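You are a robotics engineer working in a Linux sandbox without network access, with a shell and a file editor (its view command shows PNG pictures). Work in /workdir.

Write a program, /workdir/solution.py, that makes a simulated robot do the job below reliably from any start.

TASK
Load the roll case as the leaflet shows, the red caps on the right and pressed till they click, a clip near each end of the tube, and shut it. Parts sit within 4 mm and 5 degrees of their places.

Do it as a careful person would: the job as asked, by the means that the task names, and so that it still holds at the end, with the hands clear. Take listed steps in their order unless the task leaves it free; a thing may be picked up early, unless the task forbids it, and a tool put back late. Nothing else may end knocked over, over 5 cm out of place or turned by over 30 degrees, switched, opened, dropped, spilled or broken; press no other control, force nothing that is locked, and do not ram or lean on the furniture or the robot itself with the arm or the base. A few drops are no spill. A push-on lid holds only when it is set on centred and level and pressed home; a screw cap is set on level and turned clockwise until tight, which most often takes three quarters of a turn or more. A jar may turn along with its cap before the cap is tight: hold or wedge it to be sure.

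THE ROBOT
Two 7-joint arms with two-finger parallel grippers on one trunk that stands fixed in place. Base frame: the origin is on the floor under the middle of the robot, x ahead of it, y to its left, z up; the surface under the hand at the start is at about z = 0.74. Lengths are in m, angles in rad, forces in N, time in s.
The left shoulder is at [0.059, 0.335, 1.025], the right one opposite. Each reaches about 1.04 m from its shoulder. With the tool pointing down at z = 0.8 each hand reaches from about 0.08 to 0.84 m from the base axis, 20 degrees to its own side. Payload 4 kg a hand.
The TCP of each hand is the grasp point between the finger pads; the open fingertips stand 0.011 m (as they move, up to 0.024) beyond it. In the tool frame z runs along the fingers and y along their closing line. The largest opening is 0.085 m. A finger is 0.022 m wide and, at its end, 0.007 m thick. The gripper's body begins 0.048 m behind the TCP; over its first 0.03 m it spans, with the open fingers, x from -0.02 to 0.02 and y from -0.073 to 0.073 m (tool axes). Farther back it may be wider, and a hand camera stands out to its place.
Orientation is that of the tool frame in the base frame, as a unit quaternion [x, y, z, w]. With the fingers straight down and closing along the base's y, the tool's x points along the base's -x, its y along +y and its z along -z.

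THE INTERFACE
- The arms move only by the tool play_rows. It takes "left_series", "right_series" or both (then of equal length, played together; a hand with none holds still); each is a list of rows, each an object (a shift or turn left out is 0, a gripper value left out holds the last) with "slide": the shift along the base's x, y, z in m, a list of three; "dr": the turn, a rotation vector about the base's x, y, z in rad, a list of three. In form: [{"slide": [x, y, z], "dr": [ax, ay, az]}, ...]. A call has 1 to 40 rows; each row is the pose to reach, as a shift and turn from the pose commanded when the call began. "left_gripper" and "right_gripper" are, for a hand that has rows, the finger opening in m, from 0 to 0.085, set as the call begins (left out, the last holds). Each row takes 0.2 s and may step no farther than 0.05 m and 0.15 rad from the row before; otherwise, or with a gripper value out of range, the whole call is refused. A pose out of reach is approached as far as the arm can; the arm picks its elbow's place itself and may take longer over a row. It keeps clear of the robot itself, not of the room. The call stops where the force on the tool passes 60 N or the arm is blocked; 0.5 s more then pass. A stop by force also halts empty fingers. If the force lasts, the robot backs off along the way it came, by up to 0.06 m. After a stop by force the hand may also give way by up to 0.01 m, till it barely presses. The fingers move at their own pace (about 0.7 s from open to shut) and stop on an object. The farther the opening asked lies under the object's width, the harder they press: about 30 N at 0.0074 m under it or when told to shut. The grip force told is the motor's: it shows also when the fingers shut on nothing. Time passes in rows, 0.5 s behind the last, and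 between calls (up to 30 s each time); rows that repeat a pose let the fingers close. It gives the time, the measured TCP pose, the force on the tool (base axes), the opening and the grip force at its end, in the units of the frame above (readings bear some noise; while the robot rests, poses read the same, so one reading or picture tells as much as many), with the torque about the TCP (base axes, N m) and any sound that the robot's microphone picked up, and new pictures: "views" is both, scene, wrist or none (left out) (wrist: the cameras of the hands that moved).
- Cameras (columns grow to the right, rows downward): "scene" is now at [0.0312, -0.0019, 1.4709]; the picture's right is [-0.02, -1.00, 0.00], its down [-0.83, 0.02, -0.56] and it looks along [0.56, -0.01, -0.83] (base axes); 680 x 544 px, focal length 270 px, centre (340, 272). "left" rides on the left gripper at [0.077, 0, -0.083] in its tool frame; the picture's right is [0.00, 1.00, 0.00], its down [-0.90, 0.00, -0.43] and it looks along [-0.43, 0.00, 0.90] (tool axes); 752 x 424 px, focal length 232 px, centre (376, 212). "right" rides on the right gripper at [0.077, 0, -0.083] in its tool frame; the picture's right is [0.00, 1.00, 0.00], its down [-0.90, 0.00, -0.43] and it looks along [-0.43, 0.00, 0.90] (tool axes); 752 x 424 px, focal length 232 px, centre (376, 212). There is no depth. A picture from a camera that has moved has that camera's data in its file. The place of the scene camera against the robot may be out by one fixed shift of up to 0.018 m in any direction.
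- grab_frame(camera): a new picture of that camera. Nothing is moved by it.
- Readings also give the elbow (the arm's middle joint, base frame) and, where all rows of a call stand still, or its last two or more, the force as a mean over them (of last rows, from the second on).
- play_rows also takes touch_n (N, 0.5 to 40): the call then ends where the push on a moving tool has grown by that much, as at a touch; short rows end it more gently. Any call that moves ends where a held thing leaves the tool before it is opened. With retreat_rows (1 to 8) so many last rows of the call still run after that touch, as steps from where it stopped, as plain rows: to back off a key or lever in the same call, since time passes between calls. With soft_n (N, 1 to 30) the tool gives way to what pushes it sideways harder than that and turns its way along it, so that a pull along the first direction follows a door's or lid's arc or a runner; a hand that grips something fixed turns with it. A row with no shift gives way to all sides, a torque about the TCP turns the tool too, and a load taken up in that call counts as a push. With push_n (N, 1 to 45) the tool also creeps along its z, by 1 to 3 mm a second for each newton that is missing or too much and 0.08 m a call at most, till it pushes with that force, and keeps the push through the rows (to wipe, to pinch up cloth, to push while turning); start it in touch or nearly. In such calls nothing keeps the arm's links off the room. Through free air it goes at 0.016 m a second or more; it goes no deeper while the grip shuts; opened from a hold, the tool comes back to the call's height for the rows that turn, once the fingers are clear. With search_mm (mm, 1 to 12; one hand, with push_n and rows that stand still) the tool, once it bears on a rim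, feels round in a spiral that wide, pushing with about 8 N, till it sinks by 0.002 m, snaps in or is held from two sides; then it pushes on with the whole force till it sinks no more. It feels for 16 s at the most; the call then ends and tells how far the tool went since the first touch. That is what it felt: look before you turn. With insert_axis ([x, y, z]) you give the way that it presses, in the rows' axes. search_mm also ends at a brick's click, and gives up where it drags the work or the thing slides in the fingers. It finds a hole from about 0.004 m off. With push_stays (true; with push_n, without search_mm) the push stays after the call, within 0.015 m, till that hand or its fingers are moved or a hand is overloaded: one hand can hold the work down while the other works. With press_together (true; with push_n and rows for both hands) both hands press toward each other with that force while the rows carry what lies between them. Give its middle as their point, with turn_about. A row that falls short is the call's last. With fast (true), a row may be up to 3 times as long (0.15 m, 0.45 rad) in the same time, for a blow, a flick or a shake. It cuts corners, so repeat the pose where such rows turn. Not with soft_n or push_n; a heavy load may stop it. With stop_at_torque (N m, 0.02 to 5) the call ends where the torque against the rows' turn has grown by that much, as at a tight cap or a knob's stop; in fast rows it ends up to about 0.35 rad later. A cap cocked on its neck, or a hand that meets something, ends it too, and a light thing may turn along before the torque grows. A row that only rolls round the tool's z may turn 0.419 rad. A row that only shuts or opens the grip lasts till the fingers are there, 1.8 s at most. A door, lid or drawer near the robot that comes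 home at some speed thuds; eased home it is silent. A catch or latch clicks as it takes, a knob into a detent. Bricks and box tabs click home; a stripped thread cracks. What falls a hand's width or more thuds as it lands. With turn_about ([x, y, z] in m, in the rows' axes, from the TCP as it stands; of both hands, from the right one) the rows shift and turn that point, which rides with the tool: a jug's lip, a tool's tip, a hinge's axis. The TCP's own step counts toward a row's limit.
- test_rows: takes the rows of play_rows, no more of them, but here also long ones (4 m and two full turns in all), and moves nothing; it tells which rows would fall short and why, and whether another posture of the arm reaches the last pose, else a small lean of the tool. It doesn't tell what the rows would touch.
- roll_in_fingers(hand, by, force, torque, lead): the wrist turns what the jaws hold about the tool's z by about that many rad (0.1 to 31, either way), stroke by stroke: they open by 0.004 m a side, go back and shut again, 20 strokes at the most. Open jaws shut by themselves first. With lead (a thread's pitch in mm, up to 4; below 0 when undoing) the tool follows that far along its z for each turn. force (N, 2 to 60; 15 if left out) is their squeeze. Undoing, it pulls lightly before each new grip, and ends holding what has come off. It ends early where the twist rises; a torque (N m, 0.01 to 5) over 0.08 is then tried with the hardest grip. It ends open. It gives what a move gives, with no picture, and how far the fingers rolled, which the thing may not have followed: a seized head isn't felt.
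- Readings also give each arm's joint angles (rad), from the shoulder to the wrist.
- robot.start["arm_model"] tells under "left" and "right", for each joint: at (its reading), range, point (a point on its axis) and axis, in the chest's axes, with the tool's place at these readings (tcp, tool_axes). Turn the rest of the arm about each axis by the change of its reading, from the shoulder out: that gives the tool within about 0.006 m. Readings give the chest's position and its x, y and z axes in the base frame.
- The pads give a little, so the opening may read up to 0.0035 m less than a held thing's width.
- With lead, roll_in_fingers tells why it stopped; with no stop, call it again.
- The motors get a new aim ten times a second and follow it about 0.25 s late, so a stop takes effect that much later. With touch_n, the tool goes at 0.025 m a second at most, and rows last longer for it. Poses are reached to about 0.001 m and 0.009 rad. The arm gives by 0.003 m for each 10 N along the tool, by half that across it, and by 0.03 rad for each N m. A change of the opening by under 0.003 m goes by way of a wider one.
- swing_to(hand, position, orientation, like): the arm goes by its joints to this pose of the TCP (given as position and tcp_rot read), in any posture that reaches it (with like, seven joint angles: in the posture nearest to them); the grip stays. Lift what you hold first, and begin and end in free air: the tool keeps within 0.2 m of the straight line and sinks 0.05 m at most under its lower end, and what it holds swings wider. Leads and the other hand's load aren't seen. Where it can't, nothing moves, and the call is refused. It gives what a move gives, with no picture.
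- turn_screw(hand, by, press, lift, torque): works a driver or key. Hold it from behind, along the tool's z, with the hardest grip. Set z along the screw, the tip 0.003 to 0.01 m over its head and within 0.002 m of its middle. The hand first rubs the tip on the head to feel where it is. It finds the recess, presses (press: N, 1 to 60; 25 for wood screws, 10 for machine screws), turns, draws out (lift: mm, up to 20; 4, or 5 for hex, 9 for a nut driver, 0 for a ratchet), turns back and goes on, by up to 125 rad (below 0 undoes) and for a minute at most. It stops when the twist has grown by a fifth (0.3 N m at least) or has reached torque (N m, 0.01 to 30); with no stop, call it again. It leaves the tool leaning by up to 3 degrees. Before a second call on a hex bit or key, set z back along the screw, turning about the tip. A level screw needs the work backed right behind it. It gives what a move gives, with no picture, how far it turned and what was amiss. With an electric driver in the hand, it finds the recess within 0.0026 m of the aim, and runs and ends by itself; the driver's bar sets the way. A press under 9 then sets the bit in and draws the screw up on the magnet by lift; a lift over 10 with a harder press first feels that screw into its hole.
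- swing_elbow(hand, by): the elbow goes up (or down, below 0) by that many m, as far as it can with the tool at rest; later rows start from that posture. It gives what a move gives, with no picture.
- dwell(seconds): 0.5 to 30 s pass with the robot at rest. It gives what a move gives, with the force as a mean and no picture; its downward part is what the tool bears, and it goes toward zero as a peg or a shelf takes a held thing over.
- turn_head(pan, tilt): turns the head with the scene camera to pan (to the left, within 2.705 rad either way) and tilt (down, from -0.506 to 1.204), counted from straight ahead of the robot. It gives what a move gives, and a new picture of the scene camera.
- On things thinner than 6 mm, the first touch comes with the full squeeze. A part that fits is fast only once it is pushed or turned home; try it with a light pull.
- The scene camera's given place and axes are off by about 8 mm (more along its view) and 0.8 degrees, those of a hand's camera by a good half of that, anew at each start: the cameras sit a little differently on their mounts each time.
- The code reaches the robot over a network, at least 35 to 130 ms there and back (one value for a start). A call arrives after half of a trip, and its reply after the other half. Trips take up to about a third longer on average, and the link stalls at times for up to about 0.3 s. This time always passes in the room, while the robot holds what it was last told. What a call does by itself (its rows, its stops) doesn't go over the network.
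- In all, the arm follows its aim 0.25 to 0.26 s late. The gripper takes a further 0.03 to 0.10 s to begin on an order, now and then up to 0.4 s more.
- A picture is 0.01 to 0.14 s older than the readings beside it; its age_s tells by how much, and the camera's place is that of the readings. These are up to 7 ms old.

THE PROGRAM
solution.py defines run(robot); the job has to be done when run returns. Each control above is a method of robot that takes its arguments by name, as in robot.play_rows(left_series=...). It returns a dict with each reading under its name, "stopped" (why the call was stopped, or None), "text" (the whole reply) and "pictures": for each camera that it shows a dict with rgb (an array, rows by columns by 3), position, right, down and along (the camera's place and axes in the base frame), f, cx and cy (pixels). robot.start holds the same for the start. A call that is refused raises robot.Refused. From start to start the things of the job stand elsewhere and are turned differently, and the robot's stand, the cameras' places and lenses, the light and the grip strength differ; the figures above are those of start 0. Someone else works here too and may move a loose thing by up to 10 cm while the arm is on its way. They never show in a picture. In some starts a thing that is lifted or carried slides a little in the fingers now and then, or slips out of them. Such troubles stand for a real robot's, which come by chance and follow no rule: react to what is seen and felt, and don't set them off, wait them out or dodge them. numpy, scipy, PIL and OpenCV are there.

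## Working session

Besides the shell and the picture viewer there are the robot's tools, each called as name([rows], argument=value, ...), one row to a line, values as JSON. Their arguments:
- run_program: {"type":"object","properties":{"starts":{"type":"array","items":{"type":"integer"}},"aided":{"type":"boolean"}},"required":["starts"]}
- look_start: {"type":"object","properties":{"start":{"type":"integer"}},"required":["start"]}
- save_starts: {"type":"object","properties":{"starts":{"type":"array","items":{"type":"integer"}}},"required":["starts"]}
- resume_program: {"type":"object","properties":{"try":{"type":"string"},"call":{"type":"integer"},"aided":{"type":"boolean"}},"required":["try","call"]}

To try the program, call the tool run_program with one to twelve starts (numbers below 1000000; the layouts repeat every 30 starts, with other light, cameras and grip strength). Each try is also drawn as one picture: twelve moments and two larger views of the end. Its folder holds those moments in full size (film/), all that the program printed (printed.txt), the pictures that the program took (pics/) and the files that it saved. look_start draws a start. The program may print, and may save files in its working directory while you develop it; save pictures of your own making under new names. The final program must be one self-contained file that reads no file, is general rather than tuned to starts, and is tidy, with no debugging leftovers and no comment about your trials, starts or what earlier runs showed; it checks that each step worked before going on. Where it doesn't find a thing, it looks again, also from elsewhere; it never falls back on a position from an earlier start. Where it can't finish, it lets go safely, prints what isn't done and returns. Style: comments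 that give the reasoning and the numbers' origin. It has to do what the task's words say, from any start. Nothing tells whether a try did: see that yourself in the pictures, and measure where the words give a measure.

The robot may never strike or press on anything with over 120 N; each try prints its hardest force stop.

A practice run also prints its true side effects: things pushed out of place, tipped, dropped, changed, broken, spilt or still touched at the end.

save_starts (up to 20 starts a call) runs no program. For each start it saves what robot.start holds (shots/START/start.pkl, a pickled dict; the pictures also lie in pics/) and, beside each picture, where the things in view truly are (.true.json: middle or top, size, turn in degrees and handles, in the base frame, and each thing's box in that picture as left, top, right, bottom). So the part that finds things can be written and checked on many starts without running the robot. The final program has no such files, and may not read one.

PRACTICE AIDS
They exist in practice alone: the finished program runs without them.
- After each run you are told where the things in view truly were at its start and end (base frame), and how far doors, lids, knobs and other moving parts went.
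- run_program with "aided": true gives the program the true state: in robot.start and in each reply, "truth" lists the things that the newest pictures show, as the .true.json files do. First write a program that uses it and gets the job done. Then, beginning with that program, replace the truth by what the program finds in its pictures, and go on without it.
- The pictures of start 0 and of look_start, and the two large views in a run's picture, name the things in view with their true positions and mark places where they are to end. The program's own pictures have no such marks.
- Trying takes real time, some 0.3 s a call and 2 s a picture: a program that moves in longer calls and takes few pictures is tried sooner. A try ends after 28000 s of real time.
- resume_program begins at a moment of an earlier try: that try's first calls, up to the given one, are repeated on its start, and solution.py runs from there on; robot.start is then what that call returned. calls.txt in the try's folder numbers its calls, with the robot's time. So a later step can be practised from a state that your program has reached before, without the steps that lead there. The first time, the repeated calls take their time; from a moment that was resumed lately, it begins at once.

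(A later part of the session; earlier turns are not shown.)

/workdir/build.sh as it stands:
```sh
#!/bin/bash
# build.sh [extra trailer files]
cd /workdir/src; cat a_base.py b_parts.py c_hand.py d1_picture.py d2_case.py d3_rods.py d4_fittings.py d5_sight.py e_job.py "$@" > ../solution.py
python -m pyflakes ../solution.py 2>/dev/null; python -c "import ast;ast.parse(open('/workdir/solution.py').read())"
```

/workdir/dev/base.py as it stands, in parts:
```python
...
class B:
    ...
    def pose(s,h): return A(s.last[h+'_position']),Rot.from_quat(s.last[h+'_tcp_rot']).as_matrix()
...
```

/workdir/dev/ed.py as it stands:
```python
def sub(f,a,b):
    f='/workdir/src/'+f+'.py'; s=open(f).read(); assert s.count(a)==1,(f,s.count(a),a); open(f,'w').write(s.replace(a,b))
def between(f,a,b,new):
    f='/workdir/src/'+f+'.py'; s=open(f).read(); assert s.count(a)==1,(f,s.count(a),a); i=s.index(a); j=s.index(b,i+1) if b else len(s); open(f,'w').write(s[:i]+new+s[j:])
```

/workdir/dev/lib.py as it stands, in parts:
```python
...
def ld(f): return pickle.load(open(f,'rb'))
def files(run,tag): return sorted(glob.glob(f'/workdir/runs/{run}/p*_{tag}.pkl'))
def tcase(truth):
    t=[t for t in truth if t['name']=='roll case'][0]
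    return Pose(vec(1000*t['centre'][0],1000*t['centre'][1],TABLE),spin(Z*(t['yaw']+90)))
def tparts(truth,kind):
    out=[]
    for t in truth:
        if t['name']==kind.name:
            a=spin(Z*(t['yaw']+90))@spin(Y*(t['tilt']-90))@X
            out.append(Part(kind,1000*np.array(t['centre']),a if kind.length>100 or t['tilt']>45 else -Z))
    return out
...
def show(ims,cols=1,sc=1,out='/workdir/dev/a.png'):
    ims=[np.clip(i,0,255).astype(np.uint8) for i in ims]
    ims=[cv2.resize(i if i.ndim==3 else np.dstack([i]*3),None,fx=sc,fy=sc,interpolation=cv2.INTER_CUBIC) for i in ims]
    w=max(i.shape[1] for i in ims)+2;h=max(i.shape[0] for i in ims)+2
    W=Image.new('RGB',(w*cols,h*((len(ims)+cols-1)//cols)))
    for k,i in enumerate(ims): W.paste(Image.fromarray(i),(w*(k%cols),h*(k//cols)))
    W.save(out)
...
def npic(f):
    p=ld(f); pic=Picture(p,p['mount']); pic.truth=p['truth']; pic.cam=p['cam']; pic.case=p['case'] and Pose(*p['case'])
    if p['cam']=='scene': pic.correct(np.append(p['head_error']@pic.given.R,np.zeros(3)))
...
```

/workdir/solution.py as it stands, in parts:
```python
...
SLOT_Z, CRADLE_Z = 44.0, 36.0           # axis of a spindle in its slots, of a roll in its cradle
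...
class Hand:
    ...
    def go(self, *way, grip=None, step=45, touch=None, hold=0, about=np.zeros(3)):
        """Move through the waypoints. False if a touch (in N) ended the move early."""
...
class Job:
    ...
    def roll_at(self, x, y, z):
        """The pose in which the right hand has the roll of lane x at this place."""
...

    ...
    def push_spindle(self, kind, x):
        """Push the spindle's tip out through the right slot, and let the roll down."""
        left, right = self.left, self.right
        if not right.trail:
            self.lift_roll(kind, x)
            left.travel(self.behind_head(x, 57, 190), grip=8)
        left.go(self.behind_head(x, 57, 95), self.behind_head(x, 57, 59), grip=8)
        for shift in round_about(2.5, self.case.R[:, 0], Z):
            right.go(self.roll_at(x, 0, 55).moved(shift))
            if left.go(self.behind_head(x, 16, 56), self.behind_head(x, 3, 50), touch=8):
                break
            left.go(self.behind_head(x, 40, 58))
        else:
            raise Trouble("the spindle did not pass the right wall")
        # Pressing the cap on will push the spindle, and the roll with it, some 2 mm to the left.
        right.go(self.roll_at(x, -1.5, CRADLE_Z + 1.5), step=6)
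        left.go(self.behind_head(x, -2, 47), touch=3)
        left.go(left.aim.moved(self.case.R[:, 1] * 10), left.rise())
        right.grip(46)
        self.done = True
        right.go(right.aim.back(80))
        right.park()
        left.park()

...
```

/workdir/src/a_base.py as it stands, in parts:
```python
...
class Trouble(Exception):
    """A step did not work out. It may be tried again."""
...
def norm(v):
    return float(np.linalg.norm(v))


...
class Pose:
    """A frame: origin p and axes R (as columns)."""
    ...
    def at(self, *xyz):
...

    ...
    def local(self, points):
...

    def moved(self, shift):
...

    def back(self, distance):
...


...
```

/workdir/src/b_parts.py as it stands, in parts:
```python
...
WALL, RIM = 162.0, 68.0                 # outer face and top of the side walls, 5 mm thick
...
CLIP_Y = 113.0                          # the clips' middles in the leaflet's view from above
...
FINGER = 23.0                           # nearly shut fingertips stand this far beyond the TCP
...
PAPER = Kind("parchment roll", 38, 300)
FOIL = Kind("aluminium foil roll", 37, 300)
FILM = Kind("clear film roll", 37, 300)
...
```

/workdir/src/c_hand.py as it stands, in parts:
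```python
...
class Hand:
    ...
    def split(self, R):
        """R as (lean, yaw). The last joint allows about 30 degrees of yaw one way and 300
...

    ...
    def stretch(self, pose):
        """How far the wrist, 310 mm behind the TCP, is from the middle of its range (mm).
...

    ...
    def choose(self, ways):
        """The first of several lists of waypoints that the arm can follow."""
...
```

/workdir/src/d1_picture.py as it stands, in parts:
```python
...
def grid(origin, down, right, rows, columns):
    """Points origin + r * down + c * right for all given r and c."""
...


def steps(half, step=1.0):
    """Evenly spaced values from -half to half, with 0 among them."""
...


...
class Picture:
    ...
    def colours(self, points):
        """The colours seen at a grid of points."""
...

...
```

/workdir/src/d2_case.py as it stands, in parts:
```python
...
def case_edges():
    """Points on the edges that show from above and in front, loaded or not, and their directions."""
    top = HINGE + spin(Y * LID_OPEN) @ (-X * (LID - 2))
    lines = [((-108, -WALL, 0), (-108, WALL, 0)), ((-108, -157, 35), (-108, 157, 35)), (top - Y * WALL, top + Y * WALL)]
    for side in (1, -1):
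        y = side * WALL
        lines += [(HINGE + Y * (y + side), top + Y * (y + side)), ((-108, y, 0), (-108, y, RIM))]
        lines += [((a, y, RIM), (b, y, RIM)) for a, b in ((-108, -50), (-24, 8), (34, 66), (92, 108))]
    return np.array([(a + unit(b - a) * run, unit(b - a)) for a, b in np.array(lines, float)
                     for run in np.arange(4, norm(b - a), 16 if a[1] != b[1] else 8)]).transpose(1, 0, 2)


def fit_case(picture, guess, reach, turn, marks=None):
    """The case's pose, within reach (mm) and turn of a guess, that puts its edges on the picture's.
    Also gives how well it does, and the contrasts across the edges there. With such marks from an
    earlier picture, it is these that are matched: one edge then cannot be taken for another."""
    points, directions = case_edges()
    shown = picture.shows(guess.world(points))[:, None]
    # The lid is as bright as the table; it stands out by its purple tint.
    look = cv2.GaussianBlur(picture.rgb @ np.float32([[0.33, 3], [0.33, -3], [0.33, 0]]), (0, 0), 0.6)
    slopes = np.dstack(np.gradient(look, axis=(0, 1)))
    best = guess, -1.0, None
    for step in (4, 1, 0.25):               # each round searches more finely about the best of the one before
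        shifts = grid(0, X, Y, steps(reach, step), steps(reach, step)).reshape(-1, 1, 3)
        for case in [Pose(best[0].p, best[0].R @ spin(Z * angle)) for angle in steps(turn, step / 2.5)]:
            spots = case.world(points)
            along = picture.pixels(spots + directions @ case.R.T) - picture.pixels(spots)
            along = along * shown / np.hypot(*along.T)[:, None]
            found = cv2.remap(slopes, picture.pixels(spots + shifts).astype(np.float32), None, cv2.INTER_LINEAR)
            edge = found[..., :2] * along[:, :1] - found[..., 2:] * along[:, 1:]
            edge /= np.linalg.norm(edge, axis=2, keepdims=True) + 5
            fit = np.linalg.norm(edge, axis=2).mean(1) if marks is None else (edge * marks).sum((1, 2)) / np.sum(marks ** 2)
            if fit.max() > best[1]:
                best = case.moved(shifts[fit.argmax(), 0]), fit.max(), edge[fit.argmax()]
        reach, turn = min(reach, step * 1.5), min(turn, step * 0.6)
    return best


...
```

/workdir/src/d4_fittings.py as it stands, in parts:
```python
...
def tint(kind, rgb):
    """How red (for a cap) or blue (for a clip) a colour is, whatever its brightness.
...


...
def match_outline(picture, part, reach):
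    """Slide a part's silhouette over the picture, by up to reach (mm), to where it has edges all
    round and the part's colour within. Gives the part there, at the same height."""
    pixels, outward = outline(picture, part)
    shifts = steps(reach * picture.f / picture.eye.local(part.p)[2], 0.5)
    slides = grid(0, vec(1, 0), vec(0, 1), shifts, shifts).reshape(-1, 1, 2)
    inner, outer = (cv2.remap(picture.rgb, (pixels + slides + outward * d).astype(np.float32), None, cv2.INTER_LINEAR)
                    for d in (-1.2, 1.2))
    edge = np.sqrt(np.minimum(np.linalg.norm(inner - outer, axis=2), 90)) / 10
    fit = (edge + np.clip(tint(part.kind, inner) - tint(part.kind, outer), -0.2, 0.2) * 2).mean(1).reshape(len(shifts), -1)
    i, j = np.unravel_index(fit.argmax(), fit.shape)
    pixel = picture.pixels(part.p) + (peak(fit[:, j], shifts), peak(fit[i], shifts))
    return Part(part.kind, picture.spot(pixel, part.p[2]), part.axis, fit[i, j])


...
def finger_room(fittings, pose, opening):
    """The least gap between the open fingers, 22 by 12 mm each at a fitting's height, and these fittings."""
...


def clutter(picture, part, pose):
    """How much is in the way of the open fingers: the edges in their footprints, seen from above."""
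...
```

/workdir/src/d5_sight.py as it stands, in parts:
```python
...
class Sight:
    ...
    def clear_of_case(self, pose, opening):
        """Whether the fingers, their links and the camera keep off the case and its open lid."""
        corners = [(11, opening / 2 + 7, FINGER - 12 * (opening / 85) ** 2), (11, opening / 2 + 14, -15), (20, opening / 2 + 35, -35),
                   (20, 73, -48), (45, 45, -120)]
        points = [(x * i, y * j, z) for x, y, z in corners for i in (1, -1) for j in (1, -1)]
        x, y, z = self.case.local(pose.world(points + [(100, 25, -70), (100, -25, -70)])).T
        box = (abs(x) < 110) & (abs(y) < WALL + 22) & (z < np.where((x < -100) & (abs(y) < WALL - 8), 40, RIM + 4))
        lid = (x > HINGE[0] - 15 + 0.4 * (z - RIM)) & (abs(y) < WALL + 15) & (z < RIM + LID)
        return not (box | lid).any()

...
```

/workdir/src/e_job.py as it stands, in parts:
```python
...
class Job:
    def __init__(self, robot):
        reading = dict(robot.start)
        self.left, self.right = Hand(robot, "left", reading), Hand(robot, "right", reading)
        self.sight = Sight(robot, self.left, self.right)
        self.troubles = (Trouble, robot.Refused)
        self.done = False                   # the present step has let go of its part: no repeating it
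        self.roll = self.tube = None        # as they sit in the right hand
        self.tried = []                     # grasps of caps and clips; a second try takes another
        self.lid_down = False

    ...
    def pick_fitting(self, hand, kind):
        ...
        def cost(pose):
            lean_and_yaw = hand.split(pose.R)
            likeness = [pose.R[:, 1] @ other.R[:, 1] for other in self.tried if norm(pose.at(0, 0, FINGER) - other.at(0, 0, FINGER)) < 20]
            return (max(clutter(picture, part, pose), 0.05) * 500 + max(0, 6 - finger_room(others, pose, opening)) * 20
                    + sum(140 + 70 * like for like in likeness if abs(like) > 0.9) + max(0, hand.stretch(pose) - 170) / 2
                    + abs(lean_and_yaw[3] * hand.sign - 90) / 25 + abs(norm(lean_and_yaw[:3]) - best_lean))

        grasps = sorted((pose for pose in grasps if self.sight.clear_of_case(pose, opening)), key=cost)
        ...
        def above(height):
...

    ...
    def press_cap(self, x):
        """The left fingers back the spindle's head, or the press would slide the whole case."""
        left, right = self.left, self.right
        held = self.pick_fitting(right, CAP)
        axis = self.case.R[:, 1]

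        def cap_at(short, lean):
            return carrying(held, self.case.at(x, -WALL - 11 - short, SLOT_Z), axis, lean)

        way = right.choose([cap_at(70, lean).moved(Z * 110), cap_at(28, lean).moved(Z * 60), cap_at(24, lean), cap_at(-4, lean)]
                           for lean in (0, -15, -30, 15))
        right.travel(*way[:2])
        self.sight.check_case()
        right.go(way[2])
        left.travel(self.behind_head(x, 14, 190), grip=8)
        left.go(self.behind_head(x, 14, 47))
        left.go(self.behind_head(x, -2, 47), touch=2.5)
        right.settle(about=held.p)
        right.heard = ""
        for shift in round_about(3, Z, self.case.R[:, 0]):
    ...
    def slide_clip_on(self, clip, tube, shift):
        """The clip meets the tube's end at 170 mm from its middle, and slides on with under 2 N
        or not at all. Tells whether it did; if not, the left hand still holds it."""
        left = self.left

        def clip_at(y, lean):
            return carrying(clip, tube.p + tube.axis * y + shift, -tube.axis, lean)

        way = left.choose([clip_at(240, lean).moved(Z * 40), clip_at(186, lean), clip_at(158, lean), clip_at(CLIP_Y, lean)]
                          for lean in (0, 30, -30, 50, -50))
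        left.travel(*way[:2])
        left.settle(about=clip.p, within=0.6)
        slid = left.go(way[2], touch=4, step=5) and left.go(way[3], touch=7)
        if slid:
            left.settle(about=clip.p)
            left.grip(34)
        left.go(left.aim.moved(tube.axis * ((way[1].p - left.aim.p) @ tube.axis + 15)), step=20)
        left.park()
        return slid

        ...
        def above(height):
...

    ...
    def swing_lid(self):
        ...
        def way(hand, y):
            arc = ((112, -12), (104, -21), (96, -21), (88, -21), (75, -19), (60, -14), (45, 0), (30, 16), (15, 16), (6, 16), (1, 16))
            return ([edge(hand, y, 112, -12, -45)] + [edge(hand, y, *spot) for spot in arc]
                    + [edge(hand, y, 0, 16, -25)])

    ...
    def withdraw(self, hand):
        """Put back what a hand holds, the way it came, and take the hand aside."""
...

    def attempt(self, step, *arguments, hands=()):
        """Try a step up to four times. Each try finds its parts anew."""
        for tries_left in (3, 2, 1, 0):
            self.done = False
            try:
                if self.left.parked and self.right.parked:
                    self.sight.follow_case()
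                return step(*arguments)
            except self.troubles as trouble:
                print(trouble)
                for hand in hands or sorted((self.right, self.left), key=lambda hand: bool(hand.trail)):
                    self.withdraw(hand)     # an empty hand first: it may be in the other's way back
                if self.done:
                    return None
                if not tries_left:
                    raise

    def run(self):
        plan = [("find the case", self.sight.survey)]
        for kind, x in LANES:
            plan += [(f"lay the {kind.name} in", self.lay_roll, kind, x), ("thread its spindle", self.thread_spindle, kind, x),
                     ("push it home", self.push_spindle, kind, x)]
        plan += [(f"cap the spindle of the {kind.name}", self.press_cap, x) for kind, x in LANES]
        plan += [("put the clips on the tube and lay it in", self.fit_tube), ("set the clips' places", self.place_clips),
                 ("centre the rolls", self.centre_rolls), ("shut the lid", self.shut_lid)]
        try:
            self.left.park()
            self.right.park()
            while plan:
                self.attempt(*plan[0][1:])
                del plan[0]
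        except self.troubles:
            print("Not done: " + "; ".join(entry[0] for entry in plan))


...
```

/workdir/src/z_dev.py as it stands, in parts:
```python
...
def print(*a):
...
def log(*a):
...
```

```bash
cd /workdir; cat > dev/t47.py <<'EOF'
exec(open('/workdir/dev/lib.py').read())
import ast
R=[];E=[]
for d in sorted(glob.glob('/workdir/runs/04[567]_start*')):
    if d.endswith('103'): continue
    p=ld(sorted(glob.glob(d+'/p*.pkl'))[-1]); c=Pose(*p['case']); A={}; seen={}
    for l in open(d+'/log.txt'):
        if l.startswith('AT '): k,v=l[3:].split(' [',1); A[k]=ast.literal_eval('['+v)
        if l.startswith('SEE laid'): k,v=l[9:].split(' [',1); seen[k]=float(v.split(']')[0].split()[1])
    t=tcase(p['truth']); oy=c.local(t.p)[1]
    row=[];e=[]
    for k in (PAPER,FOIL,FILM):
        q=tparts(p['truth'],k)
        row.append(A[k.name][0][1]-c.local(q[0].p)[1] if q and A.get(k.name) else np.nan)
        e.append((seen[k.name],A[k.name][0][1]-oy if A.get(k.name) else np.nan))
    R.append(row);E.append(e)
    if np.nanmax(np.abs(row))>0.5: print(d[-12:],np.round(row,1),'case off',round(oy,1))
E=np.array(E); print('seen mean',np.nanmean(E[...,0],0),'true mean',np.nanmean(E[...,1],0),'true sd',np.nanstd(E[...,1],0),'max',np.nanmax(E[...,1],0),'min',np.nanmin(E[...,1],0), 'err sd',np.nanstd(E[...,0]-E[...,1],0))
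EOF
python dev/t47.py; tail -22 runs/047_start124/log.txt | cut -c1-130 | sed 's/q\[.*\] s/s/'
```

```text
045_start242 [1. 0. 0.] case off -0.5
045_start254 [ 1. -0. -0.] case off -0.2
046_start113 [-2.  0.  0.] case off -0.2
046_start272 [-2. -0. -0.] case off 0.3
046_start307 [ 1. -0. -0.] case off -0.1
047_start118 [ 0.   0.9 -0. ] case off 0.6
047_start120 [-1. -0. -0.] case off 0.3
047_start124 [ 2. -0. -0.] case off 1.9
seen mean [0.94 1.   0.79] true mean [1.3  1.09 0.75] true sd [0.85 0.7  0.84] max [2.62 2.56 2.17] min [-1.15 -0.34 -1.66] err sd [0.73 0.43 0.42]
r #1139  1404.4 [ 701.  -14. 1014.] F[0.0, -0.6, -0.2] g45.1 s41
r #1140  1409.0 [ 502.   -8. 1001.] F[-0.4, -0.7, -1.6] g45.6 s28
r #1141  1412.2 [417.  -3. 884.] F[-0.5, -0.2, -1.5] g45.6 s29
r #1142  1416.8 [379.  -2. 850.] F[-0.2, 0.1, -0.4] g45.3 s31 heard: click
r #1143 swing_elbow 1418.2 [379.  -2. 850.] F[0.6, 0.2, 0.5] g45.3 s47
r #1144  1419.9 [ 381. -129.  961.] F[0.4, 0.3, 0.4] g45.3 s39
r #1145  1420.7 [ 382. -171.  971.] F[0.9, -0.5, -0.3] g45.3 s46
r #1146  1421.6 [ 386. -214.  980.] F[-0.9, -1.0, -0.9] g45.3 s57
r #1147  1422.4 [ 387. -257.  990.] F[0.1, 0.6, -0.3] g45.3 s67
r #1148  1423.2 [ 390. -299.  999.] F[-0.6, 0.1, 0.7] g45.3 s77
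r #1149 swing_elbow 1424.9 [ 390. -299.  999.] F[-0.2, -0.2, -0.2] g45.3 s47
r #1150  1425.7 [ 390. -342. 1011.] F[0.0, 0.1, 0.7] g45.3 s58
r #1151  1426.7 [ 391. -427. 1031.] F[0.1, 1.5, -0.4] g45.3 s72
r #1152 swing_elbow 1428.2 [ 392. -427. 1032.] F[0.4, 0.4, -0.7] g45.3 s46
r #1153  1429.8 [ 400. -598. 1070.] F[0.0, -0.5, 0.1] g45.3 s59
AT parchment roll [[79.5, 4.5, 36.0]]
AT aluminium foil roll [[21.5, 2.8, 37.0]]
AT clear film roll [[-35.5, 2.2, 37.0]]
AT roll spindle [[79.6, 2.5, 44.0], [21.5, 2.8, 44.0], [-36.6, 3.2, 44.0]]
AT spindle cap [[-37.6, -170.0, 44.0], [20.5, -170.4, 44.0], [78.5, -170.7, 44.0]]
AT guide tube [[-89.6, 1.7, 52.0]]
AT guide clip [[-89.4, -110.4, 51.0], [-88.8, 115.9, 51.0]]
```

```bash
cd /workdir; cat > dev/t48.py <<'EOF'
exec(open('/workdir/dev/lib.py').read())
import ast
F=[]
for d in sorted(glob.glob('/workdir/runs/04[567]_start*')):
    if d.endswith('103'): continue
    L=open(d+'/log.txt').read().split('\n'); i=[k for k,l in enumerate(L) if l.startswith('STEP centre_rolls')][0]
    seen=[(float(l.split('[')[1].split(']')[0].split()[1])) for l in L[i:] if l.startswith('SEE laid')]
    F.append(seen[:3])
    fs=sorted(glob.glob(d+'/p*.pkl')); A={}
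    for l in L:
        if l.startswith('AT '): k,v=l[3:].split(' [',1); A[k]=ast.literal_eval('['+v)
    tr=[]
    for f in fs[-22:]:
        p=ld(f); q=[t for t in p['truth'] if t['name']=='parchment roll']
        if q:
            c=Pose(*p['case']); v=tuple(c.local(1000*np.array(q[0]['centre'])).round(1).tolist())
            if not tr or tr[-1][1]!=v: tr.append((f.split('/')[-1][1:4],v))
    end=tuple(A['parchment roll'][0])
    if end!=tr[-1][1]: print(d[-8:],len(seen)//3,tr[-3:],fs[-1].split('/')[-1][1:4],'->',end)
F=np.array(F); print(F.mean(0),F.std(0),F.min(0),F.max(0))
EOF
python dev/t48.py
```

```text
start242 3 [('106', (78.5, 1.4, 36.0)), ('109', (78.5, 0.4, 36.0)), ('113', (80.0, 0.9, 36.0))] 113 -> (80.0, 1.9, 36.0)
start254 4 [('092', (81.2, 1.2, 37.0)), ('109', (78.5, -0.4, 36.0))] 113 -> (78.3, 0.6, 36.0)
start113 5 [('118', (78.9, 2.7, 36.0)), ('121', (77.9, 2.9, 36.0)), ('124', (79.7, 1.6, 36.0))] 128 -> (79.4, -0.4, 36.0)
start272 4 [('090', (80.6, 3.3, 37.0)), ('107', (78.7, 1.2, 36.0))] 111 -> (78.8, -0.8, 36.0)
start307 4 [('106', (79.0, 1.7, 37.0)), ('120', (80.0, 1.7, 37.0)), ('123', (80.0, 0.7, 36.0))] 127 -> (80.0, 1.7, 36.0)
start120 1 [('080', (79.4, 1.2, 36.0)), ('087', (79.4, 2.2, 36.0))] 101 -> (79.4, 1.2, 36.0)
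start124 3 [('088', (80.5, 3.6, 37.0)), ('105', (79.6, 2.5, 36.0))] 109 -> (79.5, 4.5, 36.0)
[1.61 1.61 1.66] [0.8  0.76 0.69] [-0.5 -0.1  0.1] [3.6 3.5 3.1]
```

```bash
cd /workdir; cat > dev/e1.py <<'EOF'
exec(open('/workdir/dev/ed.py').read())
sub('e_job','''        # Pressing the cap on will push the spindle, and the roll with it, some 2 mm to the left.
        right.go(self.roll_at(x, -1.5, CRADLE_Z + 1.5), step=6)''','''        # Pressing the cap on will push the spindle, and the roll with it, some 3 mm to the left.
        right.go(self.roll_at(x, -3, CRADLE_Z + 1.5), step=6)''')
EOF
python dev/e1.py; ./build.sh; cat > dev/lint.py <<'EOF'
import ast,re,collections
src=open('/workdir/solution.py').read(); t=ast.parse(src)
used=collections.Counter()
for n in ast.walk(t):
    if isinstance(n,ast.Name) and isinstance(n.ctx,ast.Load): used[n.id]+=1
    if isinstance(n,ast.Attribute) and isinstance(n.ctx,ast.Load): used[n.attr]+=1
for n in ast.walk(t):
    if isinstance(n,(ast.FunctionDef,ast.ClassDef)) and not used[n.name] and not n.name.startswith('__'): print('unused def',n.name)
    if isinstance(n,ast.Attribute) and isinstance(n.ctx,ast.Store) and not used[n.attr]: print('unused attr',n.attr)
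    if isinstance(n,(ast.Import,ast.ImportFrom)):
        for a in n.names:
            if not used[a.asname or a.name]: print('unused import',a.name)
    if isinstance(n,ast.FunctionDef):
        loads={x.id for x in ast.walk(n) if isinstance(x,ast.Name) and isinstance(x.ctx,ast.Load)}
        for x in {x.id for x in ast.walk(n) if isinstance(x,ast.Name) and isinstance(x.ctx,ast.Store)}|{a.arg for a in n.args.args}:
            if x not in loads and x not in('_','self'): print('unused local',n.name,x)
for n in t.body:
    if isinstance(n,ast.Assign):
        for x in ast.walk(n):
            if isinstance(x,ast.Name) and isinstance(x.ctx,ast.Store) and not used[x.id]: print('unused const',x.id)
print('long',[(i+1,len(l)) for i,l in enumerate(src.split('\n')) if len(l)>120])
print([l.strip() for l in src.split('\n') if re.search(r'\b(truth|trial|open\(|pickle|debug|TODO|start \d|run \d)',l)])
print(len(src.split('\n')))
EOF
python dev/lint.py; sed -n 1,30p solution.py
```

```text
long [(539, 124), (740, 123), (860, 134), (1119, 138), (1121, 121), (1291, 128), (1366, 123), (1453, 133), (1520, 127), (1523, 121)]
[]
1537
import math

import cv2
import numpy as np
from scipy import ndimage, optimize
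from scipy.spatial.transform import Rotation

# Lengths are in mm and angles in degrees, except where the robot is spoken to.
TABLE = 740.0
X, Y, Z = np.eye(3)
DOWN = np.diag([-1.0, 1.0, -1.0])       # fingers straight down, closing along the base's y


class Trouble(Exception):
    """A step did not work out. It may be tried again."""


def vec(*values):
    return np.array(values, float)


def norm(v):
    return float(np.linalg.norm(v))


def unit(v):
    return v / norm(v)


def spin(vector):
```

```bash
cd /workdir; ls dev | grep -v "^t[0-9]" | tr '\n' ' '; ls pics | head; ls runs | head -8; ls runs/001_start0 runs/001_start0/pics runs/002_start0/pics 2>/dev/null | head -50 | tr '\n' ' '
```

```text
__pycache__ a.png b.png ba0.py base.py bears.pkl brief.sh cal0.pkl carry.py e1.py ed.py final.py geo.py held.pkl held2.py kin.py leaflet.png lib.py lint.py m.py moved.py resume.sh rolls.pkl scan.pkl seg.sh sheet0.png sheet1.png sheet2.png sheet3.png sheet4.png sum.py sum.txt t.py t_ba.py t_ba2.py t_case.py t_rod.py track.py up.py xb.py 002_start1
004_start0
005_start0
006_start0
007_start0
008_start0
009_start0
010_start0
```

View /workdir/dev/leaflet.png

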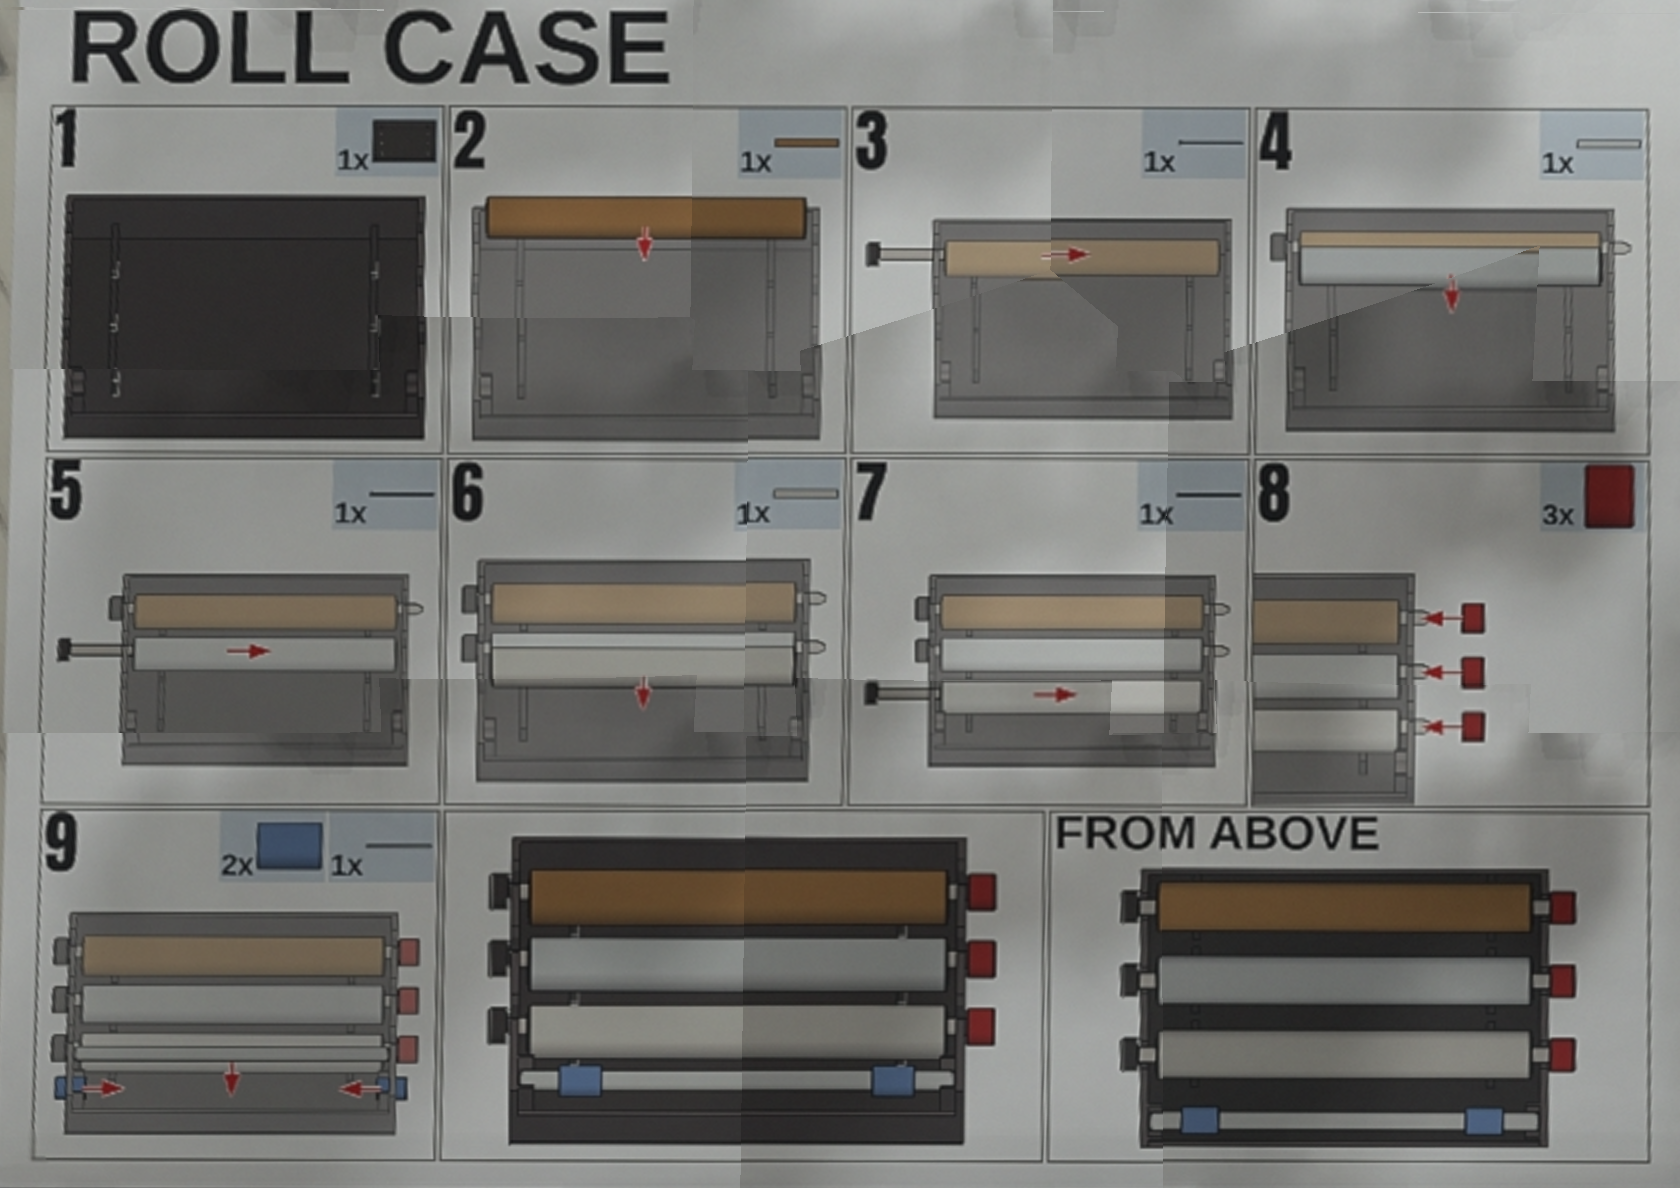

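```bash
cd /workdir; cat > dev/t49.py <<'EOF'
exec(open('/workdir/dev/lib.py').read())
ims=[]
for run in ('045_start206','046_start113'):
    f=files(run,'right_laid')[-2]; p=npic(f)
    print([(t['yaw'],t['tilt'],t.get('size')) for t in p.truth if t['name']=='spindle cap'], [t['yaw'] for t in p.truth if t['name']=='roll case'])
    c=p.case
    ims.append(p.colours(grid(c.at(21,-170,44),-c.R[:,0],-c.R[:,1],steps(85,0.2),steps(45,0.2))))
show(ims,2)
EOF
python dev/t49.py
```

```text
[(8.0, 90, [0.026, 0.026, 0.02]), (-9.0, 90, [0.026, 0.026, 0.02]), (-171.0, 90, [0.026, 0.026, 0.02])] [-81.0]
[(-169.0, 90, [0.026, 0.026, 0.02]), (-161.0, 90, [0.026, 0.026, 0.02]), (-169.0, 90, [0.026, 0.026, 0.02])] [-79.0]
```

View /workdir/dev/a.png

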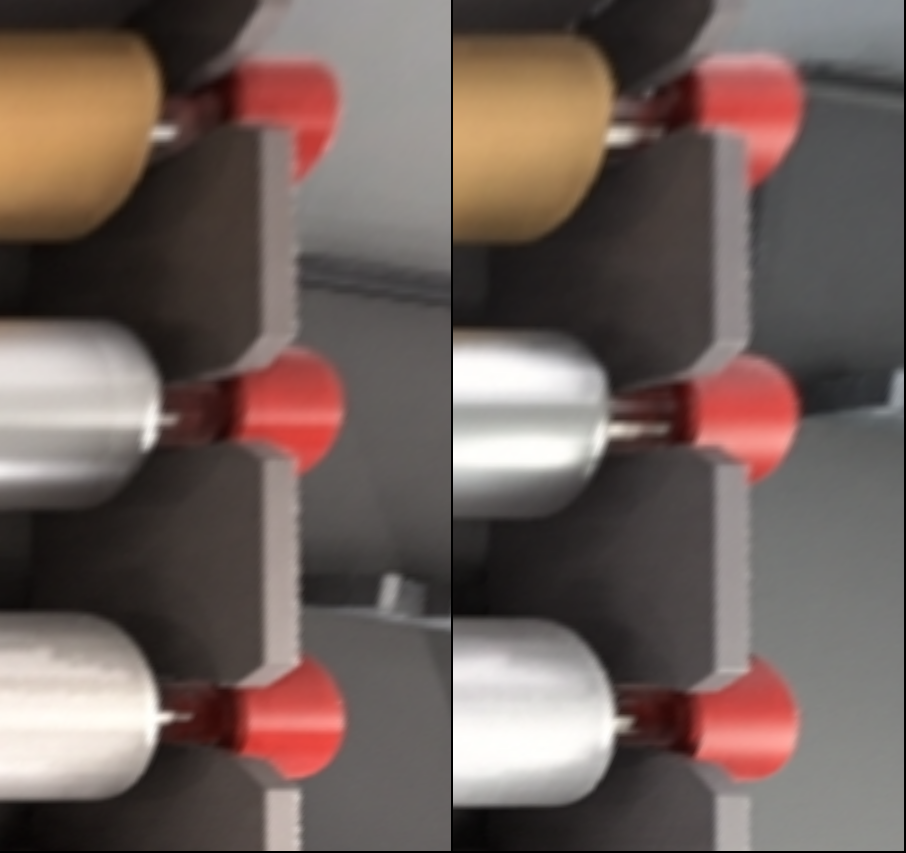

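```bash
cd /workdir; cat > dev/e1.py <<'EOF'
exec(open('/workdir/dev/ed.py').read())
sub('a_base','''import math

import cv2''','''"""Loads the roll case in the leaflet's order, and shuts it.

For each roll, from the back: the left hand lays it in its cradle; the right lifts it to the slots;
the left feeds a spindle through from the left. Then the right presses on the three caps, and holds
the tube while the left slides on the clips. The tube is laid in, the clips and rolls are measured
and shifted to their places, and the lid is eased down till it clicks.

Every part is found anew just before it is fetched, and looked at once more from just above. A step
that fails puts back what the hands hold, and is tried again.

Where the numbers come from: sizes and places within the case are measured from pictures of the
parts and of the leaflet; those of the hand and its camera are the robot's data. A picture's score
is taken as a match from about midway between that of a true match and that of bare ground. Touch
limits start at 3 N, above the force readings' noise of 1 N, and wherever a push is not backed by
the other hand they stay within the 8 N at which the case begins to slide on the table.
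"""
import math
from contextlib import suppress

import cv2''')
sub('e_job','''                for hand in hands or sorted((self.right, self.left), key=lambda hand: bool(hand.trail)):
                    self.withdraw(hand)     # an empty hand first: it may be in the other's way back
                if self.done:
''','''                self.clear_away(hands or [self.right, self.left])
                if self.done:
''')
sub('e_job','''    def attempt(self, step, *arguments, hands=()):''','''    def clear_away(self, hands):
        """An empty hand goes first: it may be in the other's way back. One that is held up tries again."""
        for hand in 2 * sorted(hands, key=lambda hand: bool(hand.trail)):
            if hand.trail or not hand.parked:
                with suppress(*self.troubles):
                    self.withdraw(hand)
        if not all(hand.parked for hand in hands):
            raise Trouble("a hand cannot get clear")

    def attempt(self, step, *arguments, hands=()):''')
sub('e_job','''        self.troubles = (Trouble, robot.Refused)
''','''        self.troubles = (Trouble, robot.Refused, ValueError)    # the last: a fit with nothing to work on
''')
sub('d2_case','''    lines = [((-108, -WALL, 0), (-108, WALL, 0)), ((-108, -157, 35), (-108, 157, 35)), (top - Y * WALL, top + Y * WALL)]
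''','''    lines = [((-108, -WALL, 0), (-108, WALL, 0)), ((-108, -157, 35), (-108, 157, 35)),
             (top - Y * WALL, top + Y * WALL)]
''')
sub('d2_case','''            fit = np.linalg.norm(edge, axis=2).mean(1) if marks is None else (edge * marks).sum((1, 2)) / np.sum(marks ** 2)
''','''            if marks is None:
                fit = np.linalg.norm(edge, axis=2).mean(1)
            else:
                fit = (edge * marks).sum((1, 2)) / np.sum(marks ** 2)
''')
sub('d4_fittings','''    fit = (edge + np.clip(tint(part.kind, inner) - tint(part.kind, outer), -0.2, 0.2) * 2).mean(1).reshape(len(shifts), -1)
''','''    colour = np.clip(tint(part.kind, inner) - tint(part.kind, outer), -0.2, 0.2)
    fit = (edge + 2 * colour).mean(1).reshape(len(shifts), -1)
''')
sub('d5_sight','''        corners = [(11, opening / 2 + 7, FINGER - 12 * (opening / 85) ** 2), (11, opening / 2 + 14, -15), (20, opening / 2 + 35, -35),
                   (20, 73, -48), (45, 45, -120)]
''','''        corners = [(11, opening / 2 + 7, FINGER - 12 * (opening / 85) ** 2), (11, opening / 2 + 14, -15),
                   (20, opening / 2 + 35, -35), (20, 73, -48), (45, 45, -120)]
''')
sub('e_job','''            lean_and_yaw = hand.split(pose.R)
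            likeness = [pose.R[:, 1] @ other.R[:, 1] for other in self.tried if norm(pose.at(0, 0, FINGER) - other.at(0, 0, FINGER)) < 20]
            return (max(clutter(picture, part, pose), 0.05) * 500 + max(0, 6 - finger_room(others, pose, opening)) * 20
                    + sum(140 + 70 * like for like in likeness if abs(like) > 0.9) + max(0, hand.stretch(pose) - 170) / 2
                    + abs(lean_and_yaw[3] * hand.sign - 90) / 25 + abs(norm(lean_and_yaw[:3]) - best_lean))
''','''            """Crowding and a repeat of a failed grasp count most, an awkward arm least."""
            lean_and_yaw = hand.split(pose.R)
            likeness = [pose.R[:, 1] @ other.R[:, 1] for other in self.tried
                        if norm(pose.at(0, 0, FINGER) - other.at(0, 0, FINGER)) < 20]
            return (max(clutter(picture, part, pose), 0.05) * 500 + max(0, 6 - finger_room(others, pose, opening)) * 20
                    + sum(140 + 70 * like for like in likeness if abs(like) > 0.9)
                    + max(0, hand.stretch(pose) - 170) / 2 + abs(lean_and_yaw[3] * hand.sign - 90) / 25
                    + abs(norm(lean_and_yaw[:3]) - best_lean))
''')
sub('e_job','''        way = right.choose([cap_at(70, lean).moved(Z * 110), cap_at(28, lean).moved(Z * 60), cap_at(24, lean), cap_at(-4, lean)]
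                           for lean in (0, -15, -30, 15))
''','''        way = right.choose([cap_at(70, lean).moved(Z * 110), cap_at(28, lean).moved(Z * 60), cap_at(24, lean),
                            cap_at(-4, lean)] for lean in (0, -15, -30, 15))
''')
sub('e_job','''        way = left.choose([clip_at(240, lean).moved(Z * 40), clip_at(186, lean), clip_at(158, lean), clip_at(CLIP_Y, lean)]
                          for lean in (0, 30, -30, 50, -50))
''','''        way = left.choose([clip_at(240, lean).moved(Z * 40), clip_at(186, lean), clip_at(158, lean),
                           clip_at(CLIP_Y, lean)] for lean in (0, 30, -30, 50, -50))
''')
sub('e_job','''            arc = ((112, -12), (104, -21), (96, -21), (88, -21), (75, -19), (60, -14), (45, 0), (30, 16), (15, 16), (6, 16), (1, 16))
''','''            # The lid's angle, and how far behind its edge the middle of the 45 mm gap is.
            arc = ((112, -12), (104, -21), (96, -21), (88, -21), (75, -19), (60, -14), (45, 0), (30, 16), (15, 16),
                   (6, 16), (1, 16))
''')
sub('e_job','''            plan += [(f"lay the {kind.name} in", self.lay_roll, kind, x), ("thread its spindle", self.thread_spindle, kind, x),
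                     ("push it home", self.push_spindle, kind, x)]
''','''            plan += [(f"lay the {kind.name} in", self.lay_roll, kind, x),
                     ("thread its spindle", self.thread_spindle, kind, x), ("push it home", self.push_spindle, kind, x)]
''')
sub('e_job','''        plan += [("put the clips on the tube and lay it in", self.fit_tube), ("set the clips' places", self.place_clips),
                 ("centre the rolls", self.centre_rolls), ("shut the lid", self.shut_lid)]
''','''        plan += [("put the clips on the tube and lay it in", self.fit_tube),
                 ("set the clips' places", self.place_clips), ("centre the rolls", self.centre_rolls),
                 ("shut the lid", self.shut_lid)]
''')
EOF
python dev/e1.py; ./build.sh; python dev/lint.py; grep -n "touch=" src/e_job.py | grep -oE "touch=[0-9.]+" | sort | uniq -c; sed -n '/def swing_lid/,/def shut_lid/p' src/e_job.py
```

```text
long []
[]
1573
      1 touch=14
      1 touch=2.5
      1 touch=20
      5 touch=3
      5 touch=4
      1 touch=5
      1 touch=7
      2 touch=8
    def swing_lid(self):
        """The lid's edge rides loosely between the fingers: the far one pushes it on till it
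        sinks by its own weight, the near one lets it down."""
        def edge(hand, y, angle, offset, reach=15):
            lean = 32 + 16 * (1 - angle / LID_OPEN)
            point = HINGE + Y * y + spin(Y * angle) @ (-X * LID)
            pose = self.in_case(*point, -hand.sign, lean, 22 - reach)
            return pose.moved(self.case.R @ spin(Y * -lean) @ X * offset)

        def way(hand, y):
            # The lid's angle, and how far behind its edge the middle of the 45 mm gap is.
            arc = ((112, -12), (104, -21), (96, -21), (88, -21), (75, -19), (60, -14), (45, 0), (30, 16), (15, 16),
                   (6, 16), (1, 16))
            return ([edge(hand, y, 112, -12, -45)] + [edge(hand, y, *spot) for spot in arc]
                    + [edge(hand, y, 0, 16, -25)])

        hand, y = min(((hand, y) for hand in (self.left, self.right) for y in range(-120, 121, 30)),
                      key=lambda c: max(c[0].stretch(pose) for pose in way(*c)) + abs(c[1]) / 5)
        poses = way(hand, y)
        hand.grip(45)
        hand.travel(poses[0])
        self.sight.check_case()
        hand.go(poses[1], touch=4)
        self.sight.lid_touched = True
        hand.go(*poses[2:-3], step=12)
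        hand.go(*poses[-3:], step=5)
        hand.park()

    def shut_lid(self):
```

```bash
cd /workdir && ls && wc -l solution.py && sed -n 1,80p solution.py
```

```text
build.sh
dev
pics
runs
shots
solution.py
src
src_023
start0
1572 solution.py
"""Loads the roll case in the leaflet's order, and shuts it.

For each roll, from the back: the left hand lays it in its cradle; the right lifts it to the slots;
the left feeds a spindle through from the left. Then the right presses on the three caps, and holds
the tube while the left slides on the clips. The tube is laid in, the clips and rolls are measured
and shifted to their places, and the lid is eased down till it clicks.

Every part is found anew just before it is fetched, and looked at once more from just above. A step
that fails puts back what the hands hold, and is tried again.

Where the numbers come from: sizes and places within the case are measured from pictures of the
parts and of the leaflet; those of the hand and its camera are the robot's data. A picture's score
is taken as a match from about midway between that of a true match and that of bare ground. Touch
limits start at 3 N, above the force readings' noise of 1 N, and wherever a push is not backed by
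the other hand they stay within the 8 N at which the case begins to slide on the table.
"""
import math
from contextlib import suppress

import cv2
import numpy as np
from scipy import ndimage, optimize
from scipy.spatial.transform import Rotation

# Lengths are in mm and angles in degrees, except where the robot is spoken to.
TABLE = 740.0
X, Y, Z = np.eye(3)
DOWN = np.diag([-1.0, 1.0, -1.0])       # fingers straight down, closing along the base's y


class Trouble(Exception):
    """A step did not work out. It may be tried again."""


def vec(*values):
    return np.array(values, float)


def norm(v):
    return float(np.linalg.norm(v))


def unit(v):
    return v / norm(v)


def spin(vector):
    """Rotation matrix of a rotation vector in degrees."""
    return Rotation.from_rotvec(np.radians(vector)).as_matrix()


def spin_of(matrix):
    return np.degrees(Rotation.from_matrix(matrix).as_rotvec())


def heading(v):
    return math.degrees(math.atan2(v[1], v[0]))


def across(axis, lean=0.0):
    """Tool axes for gripping a rod from above: x along it, then rolled round it by lean."""
    z = spin(axis * lean) @ unit(axis * axis[2] - Z)
    return np.column_stack([axis, np.cross(z, axis), z])


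def round_about(distance, a, b):
    """Shifts to try one after another: none, then this far to six sides in the plane of a and b."""
    return [0 * a] + [distance * (a * math.cos(t) + b * math.sin(t)) for t in np.radians((0, 180, 60, 240, 120, 300))]


class Pose:
    """A frame: origin p and axes R (as columns)."""

    def __init__(self, p, R):
        self.p, self.R = np.asarray(p, float), R

    def at(self, *xyz):
        return self.p + self.R @ vec(*xyz)

    def world(self, points):
```

```bash
cd /workdir && grep -n "how far behind" -B25 -A45 src/e_job.py; grep -n "3 N" src/*.py
```

```text
392-                raise Trouble("a clip is not seen on the tube")
393-            return [(CLIP_Y, max(places) - CLIP_Y), (-CLIP_Y, min(places) + CLIP_Y)]
394-
395-        def slide(y, off):
396-            pose = self.in_case(POCKET_X, y + off, POCKET_Z, 1, 0, 18)
397-            hand.travel(pose.back(70), grip=32)
398-            self.take(hand, Part(CLIP, pose.at(0, 0, 18), pose.R[:, 0]), pose, 32, confirm=False)
399-            hand.go(hand.aim.moved(self.case.R[:, 1] * -off), step=3)
400-            hand.grip(32)
401-            hand.go(hand.aim.back(70))
402-
403-        self.trim("clips", measure, slide)
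404-
405-    # ------------------------------------------------------------ the lid
406-
407-    def swing_lid(self):
408-        """The lid's edge rides loosely between the fingers: the far one pushes it on till it
409-        sinks by its own weight, the near one lets it down."""
410-        def edge(hand, y, angle, offset, reach=15):
411-            lean = 32 + 16 * (1 - angle / LID_OPEN)
412-            point = HINGE + Y * y + spin(Y * angle) @ (-X * LID)
413-            pose = self.in_case(*point, -hand.sign, lean, 22 - reach)
414-            return pose.moved(self.case.R @ spin(Y * -lean) @ X * offset)
415-
416-        def way(hand, y):
417:            # The lid's angle, and how far behind its edge the middle of the 45 mm gap is.
418-            arc = ((112, -12), (104, -21), (96, -21), (88, -21), (75, -19), (60, -14), (45, 0), (30, 16), (15, 16),
419-                   (6, 16), (1, 16))
420-            return ([edge(hand, y, 112, -12, -45)] + [edge(hand, y, *spot) for spot in arc]
421-                    + [edge(hand, y, 0, 16, -25)])
422-
423-        hand, y = min(((hand, y) for hand in (self.left, self.right) for y in range(-120, 121, 30)),
424-                      key=lambda c: max(c[0].stretch(pose) for pose in way(*c)) + abs(c[1]) / 5)
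425-        poses = way(hand, y)
426-        hand.grip(45)
427-        hand.travel(poses[0])
428-        self.sight.check_case()
429-        hand.go(poses[1], touch=4)
430-        self.sight.lid_touched = True
431-        hand.go(*poses[2:-3], step=12)
432-        hand.go(*poses[-3:], step=5)
433-        hand.park()
434-
435-    def shut_lid(self):
436-        def clicked():
437-            return "click" in self.left.heard + self.right.heard
438-
439-        self.left.heard = self.right.heard = ""
440-        if not self.lid_down:
441-            self.swing_lid()
442-        if not clicked():
443-            hand, pose = self.right, self.in_case(-95, 0, RIM + 4, 1, 10, FINGER)      # over the catch
444-            hand.travel(pose.moved(Z * 130), grip=8)
445-            self.lid_down = not hand.go(pose.moved(Z * -4), touch=20)
446-            hand.park()
447-        if not clicked():
448-            raise Trouble("the lid did not click shut")
449-
450-    # ------------------------------------------------------------ the whole
451-
452-    def withdraw(self, hand):
453-        """Put back what a hand holds, the way it came, and take the hand aside."""
454-        way, hand.trail = hand.trail[::-1], []
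455-        try:
456-            if way and hand.gap > 5:
457-                hand.go(*way[:-2], step=48)
458-                hand.go(*way[-2:], touch=4)
459-        except self.troubles:               # the way back is barred: set it down where it is
460-            hand.go(hand.aim.moved(Z * (TABLE + FINGER - hand.aim.p[2])), touch=4)
461-        hand.grip(min(85, hand.gap + 9))
462-        if hand.aim.p[2] < TABLE + 150:
src/a_base.py:14:limits start at 3 N, above the force readings' noise of 1 N, and wherever a push is not backed by
src/e_job.py:237:            hand.go(hand.aim.back(-1))      # some 3 N more, for the pads to hold
```

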